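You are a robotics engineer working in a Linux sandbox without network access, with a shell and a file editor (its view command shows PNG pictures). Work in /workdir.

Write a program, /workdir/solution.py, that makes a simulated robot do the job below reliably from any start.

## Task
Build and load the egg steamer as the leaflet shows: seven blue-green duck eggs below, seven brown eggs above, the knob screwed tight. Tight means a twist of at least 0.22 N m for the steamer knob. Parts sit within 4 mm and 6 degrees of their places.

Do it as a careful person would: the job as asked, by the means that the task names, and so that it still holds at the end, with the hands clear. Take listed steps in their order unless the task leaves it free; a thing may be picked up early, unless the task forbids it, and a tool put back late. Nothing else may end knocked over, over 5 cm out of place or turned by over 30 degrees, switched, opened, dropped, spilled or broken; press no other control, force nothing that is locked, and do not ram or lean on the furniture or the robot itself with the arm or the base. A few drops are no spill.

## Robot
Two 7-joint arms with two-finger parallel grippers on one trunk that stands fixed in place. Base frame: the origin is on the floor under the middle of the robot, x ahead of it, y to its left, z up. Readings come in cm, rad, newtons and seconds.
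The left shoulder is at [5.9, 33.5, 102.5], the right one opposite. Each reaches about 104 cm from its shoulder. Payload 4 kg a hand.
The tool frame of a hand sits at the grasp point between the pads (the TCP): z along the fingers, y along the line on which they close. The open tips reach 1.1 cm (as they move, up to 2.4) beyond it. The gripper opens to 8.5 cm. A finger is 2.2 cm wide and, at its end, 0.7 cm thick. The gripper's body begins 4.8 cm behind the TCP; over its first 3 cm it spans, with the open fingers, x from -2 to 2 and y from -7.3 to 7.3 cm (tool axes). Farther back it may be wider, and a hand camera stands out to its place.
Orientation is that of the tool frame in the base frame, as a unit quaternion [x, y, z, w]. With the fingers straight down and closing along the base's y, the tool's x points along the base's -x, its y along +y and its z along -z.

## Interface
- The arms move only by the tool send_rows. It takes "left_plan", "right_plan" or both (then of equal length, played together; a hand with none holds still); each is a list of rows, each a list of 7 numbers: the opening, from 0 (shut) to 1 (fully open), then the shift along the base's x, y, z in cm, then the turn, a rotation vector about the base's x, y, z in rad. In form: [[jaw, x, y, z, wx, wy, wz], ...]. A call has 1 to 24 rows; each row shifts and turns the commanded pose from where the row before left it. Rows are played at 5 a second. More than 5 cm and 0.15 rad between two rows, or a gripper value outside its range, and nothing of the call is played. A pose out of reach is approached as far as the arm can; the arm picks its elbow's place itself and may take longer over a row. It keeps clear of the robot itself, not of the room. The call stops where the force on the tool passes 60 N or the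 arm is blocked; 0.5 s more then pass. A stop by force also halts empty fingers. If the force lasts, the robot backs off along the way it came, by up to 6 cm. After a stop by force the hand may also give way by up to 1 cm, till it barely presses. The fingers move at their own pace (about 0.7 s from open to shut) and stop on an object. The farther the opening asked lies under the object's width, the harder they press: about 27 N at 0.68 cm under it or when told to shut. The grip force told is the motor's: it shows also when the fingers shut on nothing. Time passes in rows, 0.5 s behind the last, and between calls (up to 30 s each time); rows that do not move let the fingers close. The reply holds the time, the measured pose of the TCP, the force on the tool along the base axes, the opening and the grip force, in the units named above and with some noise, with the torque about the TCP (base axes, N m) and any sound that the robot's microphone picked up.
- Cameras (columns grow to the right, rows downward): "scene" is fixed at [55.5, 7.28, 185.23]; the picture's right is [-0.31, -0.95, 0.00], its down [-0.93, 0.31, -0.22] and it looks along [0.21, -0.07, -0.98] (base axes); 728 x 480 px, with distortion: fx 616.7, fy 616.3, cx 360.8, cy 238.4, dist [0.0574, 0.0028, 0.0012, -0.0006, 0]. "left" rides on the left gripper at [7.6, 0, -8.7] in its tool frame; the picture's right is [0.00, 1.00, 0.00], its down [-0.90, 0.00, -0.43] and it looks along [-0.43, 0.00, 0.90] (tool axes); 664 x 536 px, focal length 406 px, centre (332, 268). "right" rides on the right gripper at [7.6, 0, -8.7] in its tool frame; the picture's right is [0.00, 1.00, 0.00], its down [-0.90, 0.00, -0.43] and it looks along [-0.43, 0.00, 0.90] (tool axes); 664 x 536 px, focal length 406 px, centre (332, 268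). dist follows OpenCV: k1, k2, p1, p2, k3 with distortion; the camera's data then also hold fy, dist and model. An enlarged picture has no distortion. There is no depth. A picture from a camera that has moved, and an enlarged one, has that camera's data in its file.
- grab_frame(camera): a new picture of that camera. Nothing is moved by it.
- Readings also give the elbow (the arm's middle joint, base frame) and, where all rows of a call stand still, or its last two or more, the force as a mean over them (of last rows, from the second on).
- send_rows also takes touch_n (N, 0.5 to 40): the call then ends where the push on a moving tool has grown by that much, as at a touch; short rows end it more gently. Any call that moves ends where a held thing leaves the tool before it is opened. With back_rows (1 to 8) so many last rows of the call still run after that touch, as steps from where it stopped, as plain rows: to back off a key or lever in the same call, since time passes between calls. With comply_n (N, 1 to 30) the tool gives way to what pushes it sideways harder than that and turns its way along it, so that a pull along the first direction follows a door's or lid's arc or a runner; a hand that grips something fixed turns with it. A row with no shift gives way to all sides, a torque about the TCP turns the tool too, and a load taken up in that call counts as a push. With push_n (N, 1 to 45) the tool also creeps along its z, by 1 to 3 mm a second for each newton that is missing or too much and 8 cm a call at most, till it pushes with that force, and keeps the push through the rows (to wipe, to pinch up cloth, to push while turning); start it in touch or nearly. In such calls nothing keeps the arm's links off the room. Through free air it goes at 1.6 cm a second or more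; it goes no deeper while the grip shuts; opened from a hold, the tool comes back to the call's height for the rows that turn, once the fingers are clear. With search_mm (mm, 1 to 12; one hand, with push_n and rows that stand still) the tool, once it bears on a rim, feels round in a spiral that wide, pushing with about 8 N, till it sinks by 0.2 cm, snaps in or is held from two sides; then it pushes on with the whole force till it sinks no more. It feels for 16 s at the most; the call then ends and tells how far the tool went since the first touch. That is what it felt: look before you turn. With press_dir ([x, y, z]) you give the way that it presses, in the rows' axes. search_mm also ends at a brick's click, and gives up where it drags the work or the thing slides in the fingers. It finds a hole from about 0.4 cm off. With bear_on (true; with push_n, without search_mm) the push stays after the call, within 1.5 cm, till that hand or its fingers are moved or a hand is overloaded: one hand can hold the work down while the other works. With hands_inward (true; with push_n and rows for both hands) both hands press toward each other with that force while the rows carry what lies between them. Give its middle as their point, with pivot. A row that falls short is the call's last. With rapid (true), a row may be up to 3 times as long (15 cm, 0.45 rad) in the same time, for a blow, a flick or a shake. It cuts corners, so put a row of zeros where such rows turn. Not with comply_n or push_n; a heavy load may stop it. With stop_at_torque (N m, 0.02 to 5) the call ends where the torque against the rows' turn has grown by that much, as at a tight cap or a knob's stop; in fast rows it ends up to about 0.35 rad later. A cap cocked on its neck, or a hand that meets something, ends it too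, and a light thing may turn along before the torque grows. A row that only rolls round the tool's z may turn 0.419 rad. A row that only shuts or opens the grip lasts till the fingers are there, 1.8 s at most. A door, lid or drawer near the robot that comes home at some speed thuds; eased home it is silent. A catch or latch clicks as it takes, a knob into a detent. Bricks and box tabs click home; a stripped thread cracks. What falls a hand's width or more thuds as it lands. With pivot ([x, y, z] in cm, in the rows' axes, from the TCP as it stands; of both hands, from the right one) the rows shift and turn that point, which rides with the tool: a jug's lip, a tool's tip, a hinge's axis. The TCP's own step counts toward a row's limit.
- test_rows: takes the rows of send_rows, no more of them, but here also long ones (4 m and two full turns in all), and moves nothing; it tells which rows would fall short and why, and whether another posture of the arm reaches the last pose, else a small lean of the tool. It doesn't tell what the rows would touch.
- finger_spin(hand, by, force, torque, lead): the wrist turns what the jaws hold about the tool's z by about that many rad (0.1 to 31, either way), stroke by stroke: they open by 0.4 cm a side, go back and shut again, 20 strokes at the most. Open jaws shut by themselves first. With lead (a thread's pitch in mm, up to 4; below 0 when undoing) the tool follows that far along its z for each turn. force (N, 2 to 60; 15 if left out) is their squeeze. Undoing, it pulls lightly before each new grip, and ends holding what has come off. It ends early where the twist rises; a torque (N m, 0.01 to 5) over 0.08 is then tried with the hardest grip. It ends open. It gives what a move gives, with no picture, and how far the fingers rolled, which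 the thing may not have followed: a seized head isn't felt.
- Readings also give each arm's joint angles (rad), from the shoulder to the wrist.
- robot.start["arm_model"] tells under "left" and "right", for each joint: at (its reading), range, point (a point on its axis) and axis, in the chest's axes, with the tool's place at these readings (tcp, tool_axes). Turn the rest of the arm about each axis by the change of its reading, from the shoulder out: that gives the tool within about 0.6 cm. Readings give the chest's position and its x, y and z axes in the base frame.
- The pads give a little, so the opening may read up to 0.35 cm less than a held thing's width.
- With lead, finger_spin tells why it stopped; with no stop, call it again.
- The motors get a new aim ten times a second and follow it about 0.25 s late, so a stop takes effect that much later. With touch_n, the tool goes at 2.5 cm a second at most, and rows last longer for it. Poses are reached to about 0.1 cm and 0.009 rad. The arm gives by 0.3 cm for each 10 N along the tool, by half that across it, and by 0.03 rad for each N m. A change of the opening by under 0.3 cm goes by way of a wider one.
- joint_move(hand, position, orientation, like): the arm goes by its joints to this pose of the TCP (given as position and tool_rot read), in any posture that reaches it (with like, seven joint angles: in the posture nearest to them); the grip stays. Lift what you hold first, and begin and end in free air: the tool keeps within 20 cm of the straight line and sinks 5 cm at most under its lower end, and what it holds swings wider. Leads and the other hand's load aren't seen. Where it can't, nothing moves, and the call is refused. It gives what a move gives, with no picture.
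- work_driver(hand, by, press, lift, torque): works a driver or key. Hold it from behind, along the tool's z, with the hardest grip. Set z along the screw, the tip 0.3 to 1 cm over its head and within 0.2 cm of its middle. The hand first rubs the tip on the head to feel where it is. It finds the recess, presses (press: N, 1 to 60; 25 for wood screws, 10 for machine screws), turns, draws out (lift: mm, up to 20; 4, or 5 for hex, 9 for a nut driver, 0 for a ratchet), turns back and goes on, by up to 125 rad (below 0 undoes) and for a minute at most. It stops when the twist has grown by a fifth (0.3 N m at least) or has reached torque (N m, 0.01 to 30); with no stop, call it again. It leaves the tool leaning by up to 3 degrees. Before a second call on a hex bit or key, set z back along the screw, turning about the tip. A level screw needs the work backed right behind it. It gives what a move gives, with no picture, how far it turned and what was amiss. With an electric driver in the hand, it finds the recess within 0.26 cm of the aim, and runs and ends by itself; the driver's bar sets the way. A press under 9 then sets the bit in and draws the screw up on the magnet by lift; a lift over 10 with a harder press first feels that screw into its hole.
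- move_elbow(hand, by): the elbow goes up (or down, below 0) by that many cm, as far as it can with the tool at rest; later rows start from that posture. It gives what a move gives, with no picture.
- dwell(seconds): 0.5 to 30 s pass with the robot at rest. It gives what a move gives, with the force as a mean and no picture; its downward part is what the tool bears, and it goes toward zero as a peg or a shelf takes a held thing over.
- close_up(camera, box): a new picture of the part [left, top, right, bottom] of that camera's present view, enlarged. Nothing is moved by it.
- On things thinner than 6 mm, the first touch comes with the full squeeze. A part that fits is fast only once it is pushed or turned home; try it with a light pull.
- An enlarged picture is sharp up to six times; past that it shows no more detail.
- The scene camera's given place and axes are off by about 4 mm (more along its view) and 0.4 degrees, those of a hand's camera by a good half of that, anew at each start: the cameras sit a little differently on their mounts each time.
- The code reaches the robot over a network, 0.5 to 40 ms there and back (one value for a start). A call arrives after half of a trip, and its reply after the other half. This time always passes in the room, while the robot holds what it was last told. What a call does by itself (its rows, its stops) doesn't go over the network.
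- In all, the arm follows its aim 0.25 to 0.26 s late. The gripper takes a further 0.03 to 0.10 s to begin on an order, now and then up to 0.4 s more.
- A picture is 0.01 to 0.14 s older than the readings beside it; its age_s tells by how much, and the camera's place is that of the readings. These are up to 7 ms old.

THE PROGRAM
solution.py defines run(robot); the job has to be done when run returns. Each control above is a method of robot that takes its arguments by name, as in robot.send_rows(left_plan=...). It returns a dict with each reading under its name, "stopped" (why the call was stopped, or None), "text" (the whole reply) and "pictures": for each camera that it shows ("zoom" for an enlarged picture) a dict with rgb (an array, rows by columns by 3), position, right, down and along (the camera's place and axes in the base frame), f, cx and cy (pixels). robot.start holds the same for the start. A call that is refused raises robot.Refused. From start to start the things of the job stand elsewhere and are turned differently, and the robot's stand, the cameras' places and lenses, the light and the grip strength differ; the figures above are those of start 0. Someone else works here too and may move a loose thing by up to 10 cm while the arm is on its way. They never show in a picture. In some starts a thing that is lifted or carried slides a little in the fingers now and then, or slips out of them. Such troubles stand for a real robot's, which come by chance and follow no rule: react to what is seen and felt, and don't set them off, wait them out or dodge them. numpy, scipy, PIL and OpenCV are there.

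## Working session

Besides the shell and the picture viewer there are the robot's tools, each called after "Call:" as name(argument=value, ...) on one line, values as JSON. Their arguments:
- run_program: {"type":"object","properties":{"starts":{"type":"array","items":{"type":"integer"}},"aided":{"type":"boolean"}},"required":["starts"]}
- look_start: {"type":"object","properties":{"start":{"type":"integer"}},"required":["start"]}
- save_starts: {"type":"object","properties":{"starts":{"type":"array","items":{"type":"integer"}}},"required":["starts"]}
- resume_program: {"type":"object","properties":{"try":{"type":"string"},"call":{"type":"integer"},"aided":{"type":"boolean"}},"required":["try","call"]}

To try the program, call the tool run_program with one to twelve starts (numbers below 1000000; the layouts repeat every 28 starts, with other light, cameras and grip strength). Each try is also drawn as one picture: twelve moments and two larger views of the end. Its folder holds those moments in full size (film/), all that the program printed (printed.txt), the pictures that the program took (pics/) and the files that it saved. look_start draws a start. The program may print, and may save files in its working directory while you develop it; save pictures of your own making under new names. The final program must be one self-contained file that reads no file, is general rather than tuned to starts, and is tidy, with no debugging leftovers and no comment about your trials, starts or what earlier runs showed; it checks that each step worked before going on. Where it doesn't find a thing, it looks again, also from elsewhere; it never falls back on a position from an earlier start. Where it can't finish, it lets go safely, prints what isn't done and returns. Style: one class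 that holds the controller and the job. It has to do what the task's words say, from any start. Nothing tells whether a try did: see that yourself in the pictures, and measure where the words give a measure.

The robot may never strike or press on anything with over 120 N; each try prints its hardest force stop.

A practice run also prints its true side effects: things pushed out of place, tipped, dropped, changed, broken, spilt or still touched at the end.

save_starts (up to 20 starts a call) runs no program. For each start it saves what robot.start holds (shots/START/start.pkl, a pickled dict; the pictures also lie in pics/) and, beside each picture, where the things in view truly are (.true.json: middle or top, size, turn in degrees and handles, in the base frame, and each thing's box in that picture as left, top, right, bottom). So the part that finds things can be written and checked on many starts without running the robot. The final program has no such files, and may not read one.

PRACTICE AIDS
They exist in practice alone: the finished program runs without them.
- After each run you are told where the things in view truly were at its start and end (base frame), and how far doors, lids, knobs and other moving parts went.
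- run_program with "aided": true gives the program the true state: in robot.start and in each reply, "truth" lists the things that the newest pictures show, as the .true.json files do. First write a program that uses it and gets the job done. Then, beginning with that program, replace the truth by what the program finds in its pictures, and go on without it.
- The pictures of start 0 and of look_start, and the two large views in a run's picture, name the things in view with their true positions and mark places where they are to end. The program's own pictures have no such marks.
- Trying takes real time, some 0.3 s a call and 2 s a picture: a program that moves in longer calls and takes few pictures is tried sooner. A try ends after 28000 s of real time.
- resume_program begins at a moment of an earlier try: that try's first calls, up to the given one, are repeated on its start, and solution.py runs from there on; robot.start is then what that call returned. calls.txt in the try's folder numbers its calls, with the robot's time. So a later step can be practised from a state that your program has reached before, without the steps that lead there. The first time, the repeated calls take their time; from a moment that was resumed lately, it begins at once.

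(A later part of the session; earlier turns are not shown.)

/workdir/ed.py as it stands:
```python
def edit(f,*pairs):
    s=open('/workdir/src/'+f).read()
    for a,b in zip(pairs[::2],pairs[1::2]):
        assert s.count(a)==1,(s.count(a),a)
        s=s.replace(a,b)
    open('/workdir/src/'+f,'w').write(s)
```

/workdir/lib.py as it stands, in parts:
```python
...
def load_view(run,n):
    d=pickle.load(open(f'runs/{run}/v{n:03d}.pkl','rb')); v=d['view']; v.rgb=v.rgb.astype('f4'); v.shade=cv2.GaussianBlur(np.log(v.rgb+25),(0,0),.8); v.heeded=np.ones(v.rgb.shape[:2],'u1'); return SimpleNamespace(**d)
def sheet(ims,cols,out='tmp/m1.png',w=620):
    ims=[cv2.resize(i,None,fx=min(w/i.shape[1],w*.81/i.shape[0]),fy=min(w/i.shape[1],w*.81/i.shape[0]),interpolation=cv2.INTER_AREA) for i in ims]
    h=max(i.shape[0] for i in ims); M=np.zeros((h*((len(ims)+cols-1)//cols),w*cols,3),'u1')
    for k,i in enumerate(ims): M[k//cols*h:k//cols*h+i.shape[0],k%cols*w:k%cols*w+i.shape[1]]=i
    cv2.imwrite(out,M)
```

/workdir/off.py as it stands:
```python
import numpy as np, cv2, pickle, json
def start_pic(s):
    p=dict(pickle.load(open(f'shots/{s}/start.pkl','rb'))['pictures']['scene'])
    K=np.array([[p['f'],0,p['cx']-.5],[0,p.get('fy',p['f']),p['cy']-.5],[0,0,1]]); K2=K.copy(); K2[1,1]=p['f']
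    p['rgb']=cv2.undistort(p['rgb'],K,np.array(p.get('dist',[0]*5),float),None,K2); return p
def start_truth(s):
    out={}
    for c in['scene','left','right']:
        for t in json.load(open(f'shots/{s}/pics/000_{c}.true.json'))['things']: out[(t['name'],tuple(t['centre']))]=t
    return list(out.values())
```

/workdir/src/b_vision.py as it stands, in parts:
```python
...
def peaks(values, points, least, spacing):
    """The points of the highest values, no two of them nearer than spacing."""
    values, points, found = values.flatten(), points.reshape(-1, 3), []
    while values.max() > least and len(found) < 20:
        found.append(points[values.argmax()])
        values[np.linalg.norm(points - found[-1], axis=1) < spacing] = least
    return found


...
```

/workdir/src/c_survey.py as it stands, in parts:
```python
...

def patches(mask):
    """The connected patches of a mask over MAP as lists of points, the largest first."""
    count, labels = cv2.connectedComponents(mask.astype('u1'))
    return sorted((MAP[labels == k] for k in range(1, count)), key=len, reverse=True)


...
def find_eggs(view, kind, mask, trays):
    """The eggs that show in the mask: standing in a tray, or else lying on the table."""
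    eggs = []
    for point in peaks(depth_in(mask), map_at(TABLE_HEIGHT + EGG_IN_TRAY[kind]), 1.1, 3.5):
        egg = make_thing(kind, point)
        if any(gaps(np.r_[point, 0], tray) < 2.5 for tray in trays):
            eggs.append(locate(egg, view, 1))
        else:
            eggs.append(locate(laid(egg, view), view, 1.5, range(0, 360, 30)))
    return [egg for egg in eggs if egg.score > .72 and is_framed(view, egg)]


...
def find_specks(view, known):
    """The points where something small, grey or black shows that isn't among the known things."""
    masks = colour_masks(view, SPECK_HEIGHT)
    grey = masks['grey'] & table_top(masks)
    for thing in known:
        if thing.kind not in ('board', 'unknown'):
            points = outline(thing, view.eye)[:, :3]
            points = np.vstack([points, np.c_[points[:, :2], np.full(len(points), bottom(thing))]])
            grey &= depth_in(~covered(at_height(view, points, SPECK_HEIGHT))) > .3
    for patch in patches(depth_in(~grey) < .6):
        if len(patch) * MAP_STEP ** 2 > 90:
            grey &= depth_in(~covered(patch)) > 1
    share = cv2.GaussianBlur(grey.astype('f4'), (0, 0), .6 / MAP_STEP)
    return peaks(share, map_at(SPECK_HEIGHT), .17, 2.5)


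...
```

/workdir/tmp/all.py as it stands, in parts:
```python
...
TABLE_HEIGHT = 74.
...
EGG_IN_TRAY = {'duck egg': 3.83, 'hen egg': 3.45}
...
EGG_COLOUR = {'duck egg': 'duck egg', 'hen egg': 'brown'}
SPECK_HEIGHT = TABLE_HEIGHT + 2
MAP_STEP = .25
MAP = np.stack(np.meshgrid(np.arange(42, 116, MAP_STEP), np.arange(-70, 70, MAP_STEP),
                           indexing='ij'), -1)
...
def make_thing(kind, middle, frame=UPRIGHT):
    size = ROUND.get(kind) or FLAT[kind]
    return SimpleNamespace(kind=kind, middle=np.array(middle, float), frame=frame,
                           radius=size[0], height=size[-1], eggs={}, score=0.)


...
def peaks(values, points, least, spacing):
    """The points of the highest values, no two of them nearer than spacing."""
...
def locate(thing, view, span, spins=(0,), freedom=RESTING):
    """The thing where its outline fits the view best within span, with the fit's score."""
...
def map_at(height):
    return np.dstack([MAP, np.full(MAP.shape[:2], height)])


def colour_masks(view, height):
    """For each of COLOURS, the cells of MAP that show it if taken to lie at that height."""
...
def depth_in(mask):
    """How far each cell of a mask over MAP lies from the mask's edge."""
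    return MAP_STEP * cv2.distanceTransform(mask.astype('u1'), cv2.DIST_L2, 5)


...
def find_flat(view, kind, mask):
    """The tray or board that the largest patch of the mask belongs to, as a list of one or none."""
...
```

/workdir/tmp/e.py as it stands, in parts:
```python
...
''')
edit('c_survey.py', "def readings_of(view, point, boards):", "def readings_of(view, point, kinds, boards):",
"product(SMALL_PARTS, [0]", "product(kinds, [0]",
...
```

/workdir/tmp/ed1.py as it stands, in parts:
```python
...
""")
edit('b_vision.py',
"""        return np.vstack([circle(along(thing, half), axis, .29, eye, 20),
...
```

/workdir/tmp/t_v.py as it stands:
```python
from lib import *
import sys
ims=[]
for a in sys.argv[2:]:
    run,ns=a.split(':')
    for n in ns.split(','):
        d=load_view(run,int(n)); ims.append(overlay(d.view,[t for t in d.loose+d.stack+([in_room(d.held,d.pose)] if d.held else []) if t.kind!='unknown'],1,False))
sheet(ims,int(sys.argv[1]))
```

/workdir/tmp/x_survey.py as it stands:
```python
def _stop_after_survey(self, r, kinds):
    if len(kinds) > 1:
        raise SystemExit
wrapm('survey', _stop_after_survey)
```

```bash
cd /workdir && for s in 64 68; do grep "S \|read\|tri \|speck\|^survey\|NO WAY\|TROUBLE" runs/025_start$s/log.txt | grep -v " egg" | cut -c1-220; echo; done; grep -h "T .*\(knob\|sleeve\)" runs/025_start6[48]/log.txt
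```

```text
survey {'left': np.float64(62.5), 'right': np.float64(80.0)} {'left': array([0., 0., 0., 0., 0., 0.]), 'right': array([0., 0., 0., 0., 0., 0.])}
    S foot [80.62 -6.01 74.7 ] yaw 0 lean 0.0 score 0.00
    S rod [80.62 -6.01 83.12] yaw 0 lean 0.0 score 0.00
    S plate [79.54 21.51 75.  ] yaw 20 lean 0.0 score 0.93
    S red tray [60.68 16.63 75.2 ] yaw 90 lean 0.0 score 0.84
    S plate [ 96.67 -34.17  75.  ] yaw 18 lean 0.0 score 0.86
    S blue tray [ 60.76 -40.06  75.2 ] yaw 92 lean 0.0 score 0.80
    S board [ 60.32 -14.12  74.4 ] yaw 84 lean 0.0 score 0.87
    speck [ 55.75 -20.75  77.15] [('knob', 25.0, 76.1, 0.73), ('knob', 0.0, 75.4, 0.47), ('knob', 90.0, 76.1, 0.43)]
      tri knob 25.0 0.73 -> [ 56.01 -22.07  75.38] lean 34.6 score 0.80
      tri knob 0.0 0.47 -> [ 55.9  -22.02  75.31] lean 24.5 score 0.72
      tri knob 90.0 0.43 -> [ 55.95 -21.96  75.59] lean 83.7 score 0.40
    read [ 55.75 -20.75  77.15] [('knob', array([ 56.01, -22.07,  75.38]), 34.6, 0.8)]
    speck [59.25 -7.25 77.15] [('short spacer', 0.0, 75.4, 0.86), ('short spacer', 25.0, 75.7, 0.5), ('short spacer', 90.0, 75.2, 0.47), ('long spacer', 90.0, 75.2, 0.43)]
      tri short spacer 0.0 0.86 -> [58.91 -6.63 75.9 ] lean 0.0 score 0.88
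      tri short spacer 25.0 0.50 -> [58.91 -6.63 75.9 ] lean 0.0 score 0.86
      tri short spacer 90.0 0.47 -> [59.99 -4.43 74.94] lean 90.0 score 0.38
      tri long spacer 90.0 0.43 -> [63.03 -6.47 74.28] lean 83.7 score 0.34
      tri sleeve 90.0 0.41 -> [59.33 -5.56 75.88] lean 90.0 score 0.19
    read [59.25 -7.25 77.15] [('short spacer', array([58.91, -6.63, 75.9 ]), 0.0, 0.88)]
    speck [65.5  34.   77.15] [('long spacer', 0.0, 77.0, 0.77), ('sleeve', 0.0, 76.5, 0.42), ('sleeve', 90.0, 75.4, 0.36), ('long spacer', 25.0, 77.2, 0.35)]
      tri long spacer 0.0 0.77 -> [64.1  33.07 76.75] lean 0.0 score 0.76
      tri sleeve 0.0 0.42 -> [63.99 33.1  77.12] lean 5.4 score 0.47
      tri sleeve 90.0 0.36 -> [65.19 34.02 75.32] lean 80.4 score 0.28
      tri long spacer 25.0 0.35 -> [63.46 32.46 76.68] lean 18.5 score 0.46
    read [65.5  34.   77.15] [('long spacer', array([64.1 , 33.07, 76.75]), 0.0, 0.76)]
    speck [ 78.   -29.25  77.15] [('sleeve', 0.0, 76.5, 0.88), ('sleeve', 25.0, 76.8, 0.54), ('sleeve', 90.0, 75.4, 0.38)]
      tri sleeve 0.0 0.88 -> [ 76.75 -28.91  76.22] lean 0.0 score 0.90
      tri sleeve 25.0 0.54 -> [ 76.75 -28.92  76.22] lean 0.0 score 0.89
      tri sleeve 90.0 0.38 -> [ 75.8  -28.07  77.87] lean 75.0 score 0.27
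    read [ 78.   -29.25  77.15] [('sleeve', array([ 76.75, -28.91,  76.22]), 0.0, 0.9)]
survey {'left': np.float64(62.75), 'right': np.float64(80.0)} {'left': array([-0.03,  0.06, -0.17,  0.  , -0.  ,  0.  ]), 'right': array([-0.04, -0.16,  0.02,  0.  , -0.  ,  0.  ])}
    S foot [80.97 -5.88 74.7 ] yaw 0 lean 0.0 score 0.00
    S rod [80.97 -5.88 83.12] yaw 0 lean 0.0 score 0.00
    S plate [ 96.99 -34.1   75.  ] yaw 18 lean 0.0 score 0.85
    S blue tray [ 60.98 -39.9   75.2 ] yaw 92 lean 0.0 score 0.79
    S board [ 60.61 -13.94  74.4 ] yaw 84 lean 0.0 score 0.86
    S plate [79.66 21.62 75.  ] yaw 20 lean 0.0 score 0.94
    S red tray [60.87 16.7  75.2 ] yaw 89 lean 0.0 score 0.85
    S knob [ 56.01 -22.07  75.38] yaw 119 lean 34.6 score 0.80
    S short spacer [58.91 -6.63 75.9 ] yaw -177 lean 0.0 score 0.88
    S long spacer [64.1  33.07 76.75] yaw -150 lean 0.0 score 0.76
    S sleeve [ 76.75 -28.91  76.22] yaw -126 lean 0.0 score 0.90

    NO WAY right [ 38. -43.  98.] [ 0. -0. -0.]
survey {'left': np.float64(77.5), 'right': np.float64(68.5)} {'left': array([0., 0., 0., 0., 0., 0.]), 'right': array([0., 0., 0., 0., 0., 0.])}
    S foot [74.48  6.83 74.7 ] yaw 0 lean 0.0 score 0.00
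    S rod [74.48  6.83 83.12] yaw 0 lean 0.0 score 0.00
    S plate [79.3  29.32 75.  ] yaw -26 lean 0.0 score 0.96
    S red tray [60.47 31.54 75.2 ] yaw 90 lean 0.0 score 0.82
    S plate [ 89.47 -21.34  75.  ] yaw 24 lean 0.0 score 0.92
    S blue tray [ 62.19 -26.07  75.2 ] yaw 92 lean 0.0 score 0.67
    S board [58.77  5.65 74.4 ] yaw 91 lean 0.0 score 0.90
    speck [57.75  5.   77.15] [('knob', 0.0, 75.4, 0.76), ('knob', 25.0, 76.1, 0.56), ('knob', 90.0, 76.1, 0.38), ('sleeve', 90.0, 75.4, 0.37)]
      tri knob 0.0 0.76 -> [56.95  5.03 75.95] lean 0.0 score 0.74
      tri knob 25.0 0.56 -> [56.96  5.04 75.95] lean 0.0 score 0.70
      tri knob 90.0 0.38 -> [56.99  4.94 75.92] lean 67.6 score 0.35
      tri sleeve 90.0 0.37 -> [58.41  8.16 74.78] lean 73.0 score 0.31
    read [57.75  5.   77.15] [('knob', array([56.95,  5.03, 75.95]), 0.0, 0.74)]
    speck [51.75 11.   77.15] [('long spacer', 0.0, 77.0, 0.78), ('short spacer', 90.0, 75.2, 0.59), ('sleeve', 0.0, 76.5, 0.53), ('short spacer', 25.0, 75.7, 0.47)]
      tri long spacer 0.0 0.78 -> [51.28 11.54 76.67] lean 0.4 score 0.77
      tri short spacer 90.0 0.59 -> [51.84 10.18 77.09] lean 88.4 score 0.18
      tri sleeve 0.0 0.53 -> [51.17 11.63 77.1 ] lean 6.1 score 0.40
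      tri short spacer 25.0 0.47 -> [51.82  9.96 76.94] lean 18.8 score 0.29
      tri sleeve 25.0 0.47 -> [51.5  11.02 77.24] lean 12.7 score 0.27
    read [51.75 11.   77.15] [('long spacer', array([51.28, 11.54, 76.67]), 0.4, 0.77)]
    speck [ 59.75 -10.75  77.15] [('sleeve', 0.0, 76.5, 0.91), ('short spacer', 90.0, 75.2, 0.54), ('sleeve', 25.0, 76.8, 0.53), ('short spacer', 25.0, 75.7, 0.44)]
      tri sleeve 0.0 0.91 -> [59.1  -9.93 76.15] lean 0.6 score 0.93
      tri short spacer 90.0 0.54 -> [ 59.45 -10.06  74.94] lean 90.0 score 0.39
      tri sleeve 25.0 0.53 -> [ 59.49 -10.1   76.21] lean 10.0 score 0.56
      tri short spacer 25.0 0.44 -> [57.08 -9.33 77.43] lean 31.1 score 0.30
      tri sleeve 90.0 0.37 -> [ 60.26 -10.3   74.69] lean 85.4 score 0.32
    read [ 59.75 -10.75  77.15] [('sleeve', array([59.1 , -9.93, 76.15]), 0.6, 0.93)]
    speck [54.75 -8.5  77.15] [('short spacer', 0.0, 75.4, 0.84), ('short spacer', 90.0, 75.2, 0.54), ('short spacer', 25.0, 75.7, 0.5)]
      tri short spacer 0.0 0.84 -> [54.54 -8.76 75.02] lean 0.7 score 0.87
      tri short spacer 90.0 0.54 -> [54.57 -8.83 74.94] lean 90.0 score 0.39
      tri short spacer 25.0 0.50 -> [54.64 -9.28 75.2 ] lean 25.6 score 0.43
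    read [54.75 -8.5  77.15] [('short spacer', array([54.54, -8.76, 75.02]), 0.7, 0.87)]
survey {'left': np.float64(77.75), 'right': np.float64(68.5)} {'left': array([-0.15, -0.07,  0.34,  0.  , -0.  ,  0.  ]), 'right': array([-0.26,  0.25, -0.1 , -0.  , -0.  ,  0.  ])}
    S foot [74.1   7.21 74.7 ] yaw 0 lean 0.0 score 0.00
    S rod [74.1   7.21 83.12] yaw 0 lean 0.0 score 0.00
    S plate [ 89.15 -20.96  75.  ] yaw 24 lean 0.0 score 0.93
    S blue tray [ 61.89 -25.64  75.2 ] yaw 92 lean 0.0 score 0.67
    S plate [79.49 29.48 75.  ] yaw 26 lean 0.0 score 0.96
    S red tray [60.72 31.77 75.2 ] yaw 90 lean 0.0 score 0.79
    S board [58.44  6.24 74.4 ] yaw 91 lean 0.0 score 0.91
    S knob [56.95  5.03 75.95] yaw -27 lean 0.0 score 0.74
    S long spacer [51.28 11.54 76.67] yaw 0 lean 0.4 score 0.77
    S sleeve [59.1  -9.93 76.15] yaw -0 lean 0.6 score 0.93
    S short spacer [54.54 -8.76 75.02] yaw -0 lean 0.7 score 0.87
```

```bash
cd /workdir && ./py tmp/t_v.py 3 025_start66:1,2,9,10,11,12 && grep -n "view\|survey\|STEP" runs/025_start66/log.txt | head -40 | cut -c1-100 | tr '\n' ' '
```

```text
23:  view 1 28:  view 2 29:survey {'left': np.float64(68.0), 'right': np.float64(78.5)} {'left': array([0., 0., 0., 0., 0.,  47:  view 3 51:  view 4 55:  view 5 59:  view 6 63:  view 7 66:  view 8 69:  view 9 74:  view 10 78:  view 11 85:  view 12 95:  view 13 103:  view 14 114:  view 15 121:  view 16 132:  view 17 139:  view 18 147:  view 19 151:  view 20 155:  view 21 159:  view 22 163:  view 23 167:  view 24 168:TROUBLE RuntimeError: not found: duck egg last fit hen egg [107.86   1.22  76.17] 0.45 ['do_job' 174:  view 25 179:  view 26 183:  view 27 190:  view 28 201:  view 29 208:  view 30 220:  view 31 227:  view 32 238:  view 33 243:  view 34 253:  view 35 257:  view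 36 260:  view 37 264:  view 38 
```

View /workdir/tmp/m1.png

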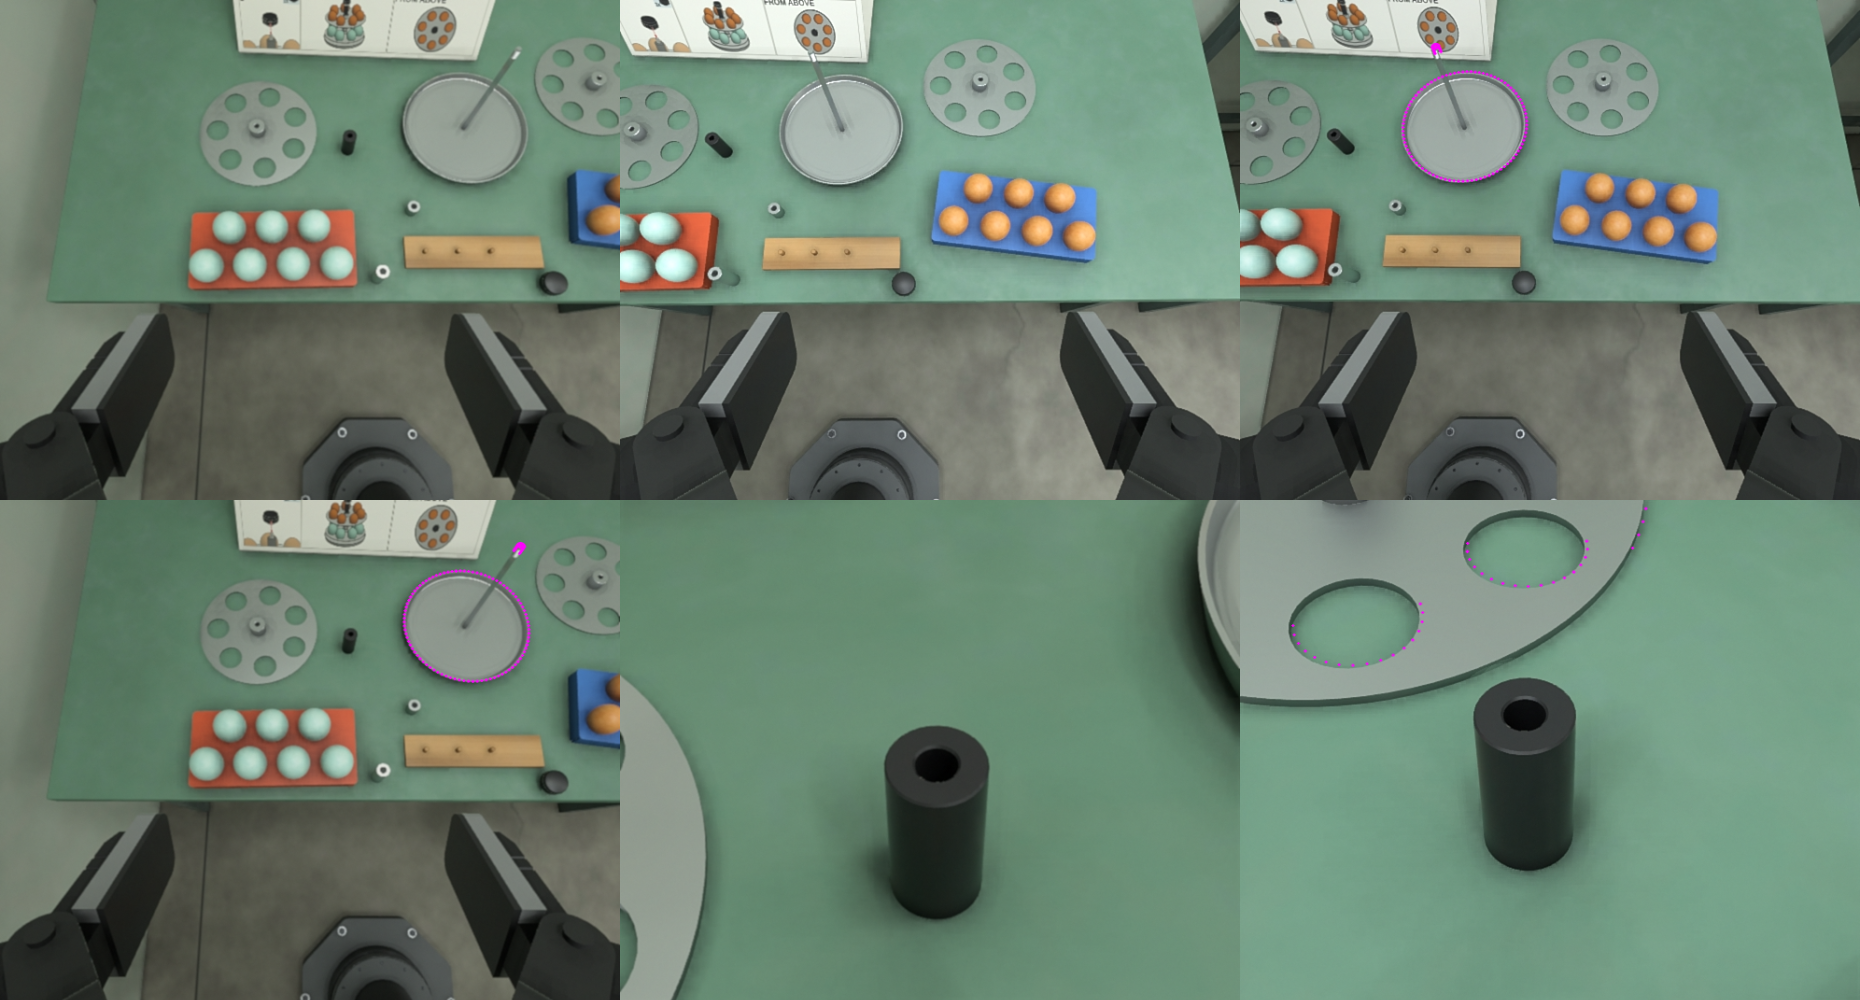

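```bash
cd /workdir && cat > tmp/t_d.py <<'EOF'
from lib import *
ims=[]
for run,n in (('025_start66',10),('025_start66',9),('025_start64',10),('025_start68',10),('025_start68',9),('025_start64',9)):
    d=load_view(run,n); v=d.view
    m=colour_masks(v,77.6)
    trays=find_flat(v,'red tray',colour_masks(v,76)['red tray'])
    pk=peaks(depth_in(m['duck egg']),map_at(77.83),1.1,3.5)
    print(run,n,len(trays),[(round(float(depth_in(m['duck egg'])[np.linalg.norm(MAP-p[:2],axis=-1)<.01][0]),1),round(float(locate(make_thing('duck egg',p),v,1).score),2)) for p in pk])
    cols={'table':(0,90,0),'grey':(200,200,200),'duck egg':(255,255,0),'brown':(0,120,255),'red tray':(0,0,255),'blue tray':(255,0,0)}
    im=np.zeros((*MAP.shape[:2],3),'u1')
    for k,c in cols.items(): im[m[k]]=c
    ims.append(im[::-1,::-1].copy())
sheet(ims,3)
EOF
./py tmp/t_d.py
```

```text
025_start66 10 1 []
025_start66 9 0 [(1.3, 0.96), (1.3, 0.98), (1.3, 0.96)]
025_start64 10 1 [(2.1, 0.98), (2.1, 0.98), (2.1, 0.97), (2.1, 0.95), (2.0, 0.95), (2.0, 0.95), (2.0, 0.93)]
025_start68 10 1 [(2.1, 0.98), (2.1, 0.99), (2.1, 0.99), (2.1, 0.98), (2.1, 0.98), (2.1, 0.97), (2.1, 0.97)]
025_start68 9 0 [(1.8, 0.98), (1.6, 0.97)]
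025_start64 9 0 [(2.2, 0.94), (2.1, 0.94), (2.1, 0.99), (2.1, 0.98), (2.1, 0.97), (2.1, 0.97)]
```

View /workdir/tmp/m1.png

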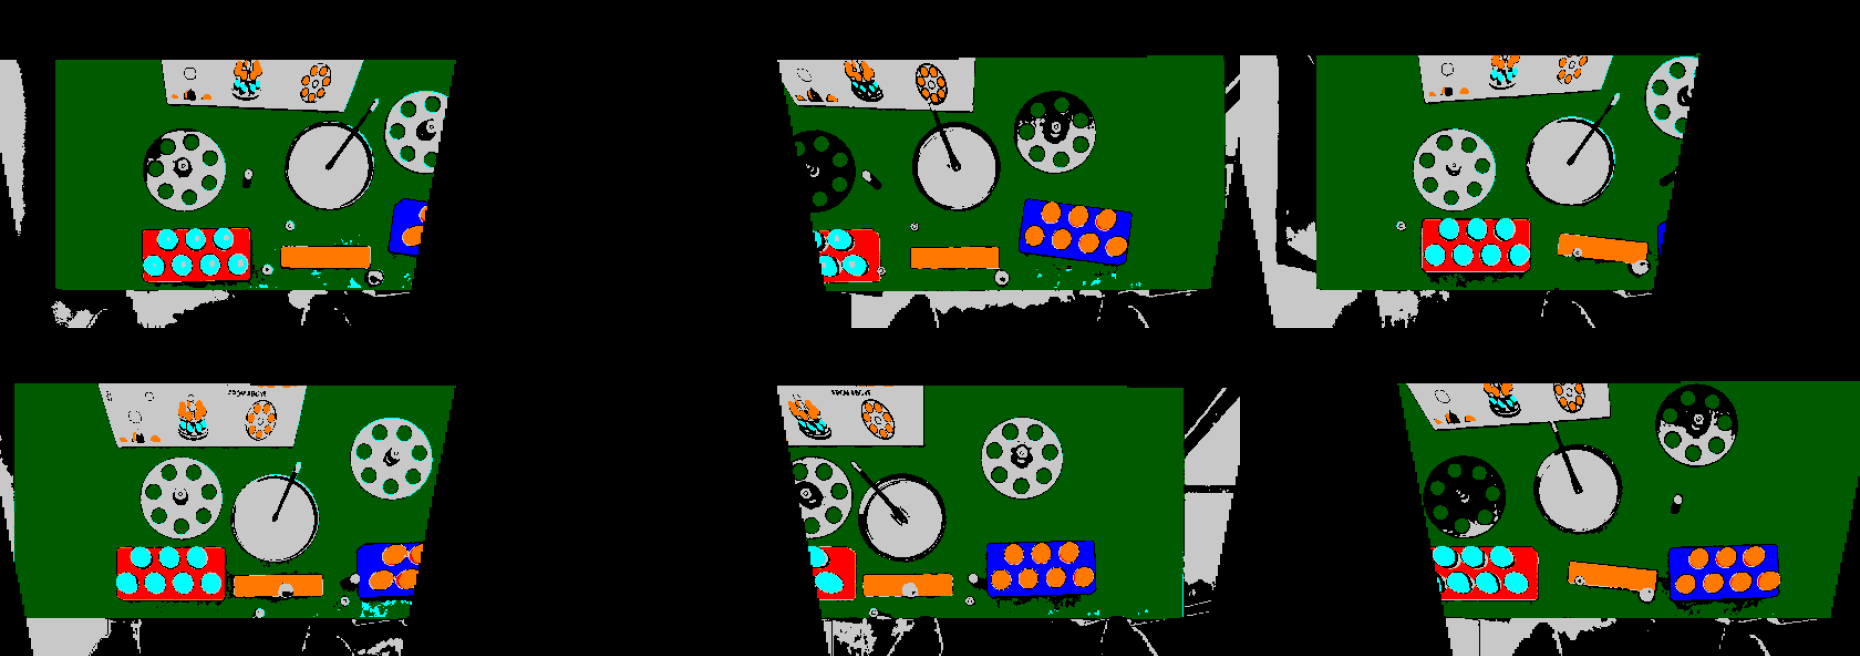

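```bash
cd /workdir && cat > tmp/e1.py <<'EOF'
from ed import edit
edit('c_survey.py',
'''    for point in peaks(depth_in(mask), map_at(TABLE_HEIGHT + EGG_IN_TRAY[kind]), 1.1, 3.5):
''','''    for point in peaks(share_of(mask, 1.3), map_at(TABLE_HEIGHT + EGG_IN_TRAY[kind]), .35, 3.5):
''',
'''    share = cv2.GaussianBlur(grey.astype('f4'), (0, 0), .6 / MAP_STEP)
    return peaks(share, map_at(SPECK_HEIGHT), .17, 2.5)
''','''    return peaks(share_of(grey, .6), map_at(SPECK_HEIGHT), .17, 2.5)
''',
'''def patches(mask):''','''def share_of(mask, radius):
    """How much of the surroundings of each cell of MAP belongs to a mask."""
    return cv2.GaussianBlur(mask.astype('f4'), (0, 0), radius / MAP_STEP)


def patches(mask):''')
EOF
./py tmp/e1.py; cat > tmp/t_d.py <<'EOF'
from lib import *
for run,n in (('025_start66',10),('025_start66',9),('025_start64',10),('025_start68',10),('025_start68',9),('025_start64',9)):
    d=load_view(run,n); v=d.view
    m=colour_masks(v,77.6)
    for kind,c in EGG_COLOUR.items():
        sh=share_of(m[c],1.3)
        pk=peaks(sh,map_at(77.83),.35,3.5)
        print(run,n,kind,[(round(float(sh[np.linalg.norm(MAP-p[:2],axis=-1)<.01][0]),2),round(float(locate(make_thing(kind,[*p[:2],74+EGG_IN_TRAY[kind]]),v,1).score),2)) for p in pk])
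EOF
./py tmp/t_d.py
```

```text
025_start66 10 duck egg [(0.74, 0.97), (0.72, 0.96), (0.67, 0.96), (0.66, 0.98), (0.66, 0.94), (0.64, 0.97), (0.61, 0.96)]
025_start66 10 hen egg [(0.93, 0.31), (0.93, 0.39), (0.93, 0.35), (0.93, 0.24), (0.88, 0.49), (0.74, 0.94), (0.56, 0.28), (0.49, 0.58), (0.46, 0.5)]
025_start66 9 duck egg [(0.72, 0.96), (0.69, 0.98), (0.65, 0.96), (0.36, 0.44)]
025_start66 9 hen egg [(0.93, 0.28), (0.92, 0.32), (0.92, 0.31), (0.88, 0.39), (0.82, 0.44), (0.76, 0.94), (0.76, 0.93), (0.76, 0.94), (0.76, 0.94), (0.75, 0.97), (0.75, 0.97), (0.75, 0.97), (0.52, 0.59), (0.48, -0.06), (0.47, 0.03), (0.44, 0.39)]
025_start64 10 duck egg [(0.77, 0.95), (0.77, 0.98), (0.76, 0.98), (0.75, 0.95), (0.75, 0.97), (0.75, 0.93), (0.74, 0.95)]
025_start64 10 hen egg [(0.93, 0.37), (0.93, 0.34), (0.84, 0.43), (0.8, 0.31), (0.75, 0.52), (0.66, 0.01), (0.62, 0.15), (0.44, 0.46), (0.43, 0.14)]
025_start68 10 duck egg [(0.79, 0.98), (0.78, 0.98), (0.78, 0.99), (0.78, 0.97), (0.77, 0.97), (0.77, 0.99), (0.76, 0.98), (0.37, 0.37)]
025_start68 10 hen egg [(0.93, 0.25), (0.93, 0.46), (0.91, 0.3), (0.81, 0.93), (0.8, 0.96), (0.74, 0.93), (0.69, 0.12), (0.58, 0.35), (0.54, 0.38), (0.5, 0.88), (0.48, 0.35), (0.43, 0.19), (0.37, 0.08), (0.36, 0.5)]
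025_start68 9 duck egg [(0.83, 0.98), (0.69, 0.98)]
025_start68 9 hen egg [(0.94, 0.35), (0.93, 0.31), (0.79, 0.25), (0.76, 0.34), (0.75, 0.95), (0.75, 0.97), (0.75, 0.96), (0.75, 0.94), (0.75, 0.97), (0.74, 0.13), (0.74, 0.97), (0.74, 0.96), (0.65, 0.38), (0.55, 0.42), (0.45, 0.4), (0.37, 0.52)]
025_start64 9 duck egg [(0.8, 0.94), (0.8, 0.99), (0.8, 0.97), (0.8, 0.94), (0.8, 0.97), (0.78, 0.98)]
025_start64 9 hen egg [(0.93, 0.32), (0.93, 0.34), (0.87, 0.25), (0.85, 0.26), (0.77, 0.93), (0.76, 0.93), (0.76, 0.96), (0.75, 0.95), (0.75, 0.94), (0.75, 0.96), (0.74, 0.97), (0.64, 0.1), (0.63, 0.38), (0.63, 0.17), (0.44, 0.52)]
```

```bash
cd /workdir && cat > tmp/e1.py <<'EOF'
from ed import edit
edit('c_survey.py','egg.score > .72','egg.score > .76')
edit('b_vision.py','len(found) < 20','len(found) < 30')
EOF
./py tmp/e1.py; cat >> tmp/x_survey.py <<'EOF'
STOP_AT_TROUBLE = True
EOF
./mk tmp/x_survey.py
```

```text
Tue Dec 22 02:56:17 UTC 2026
```

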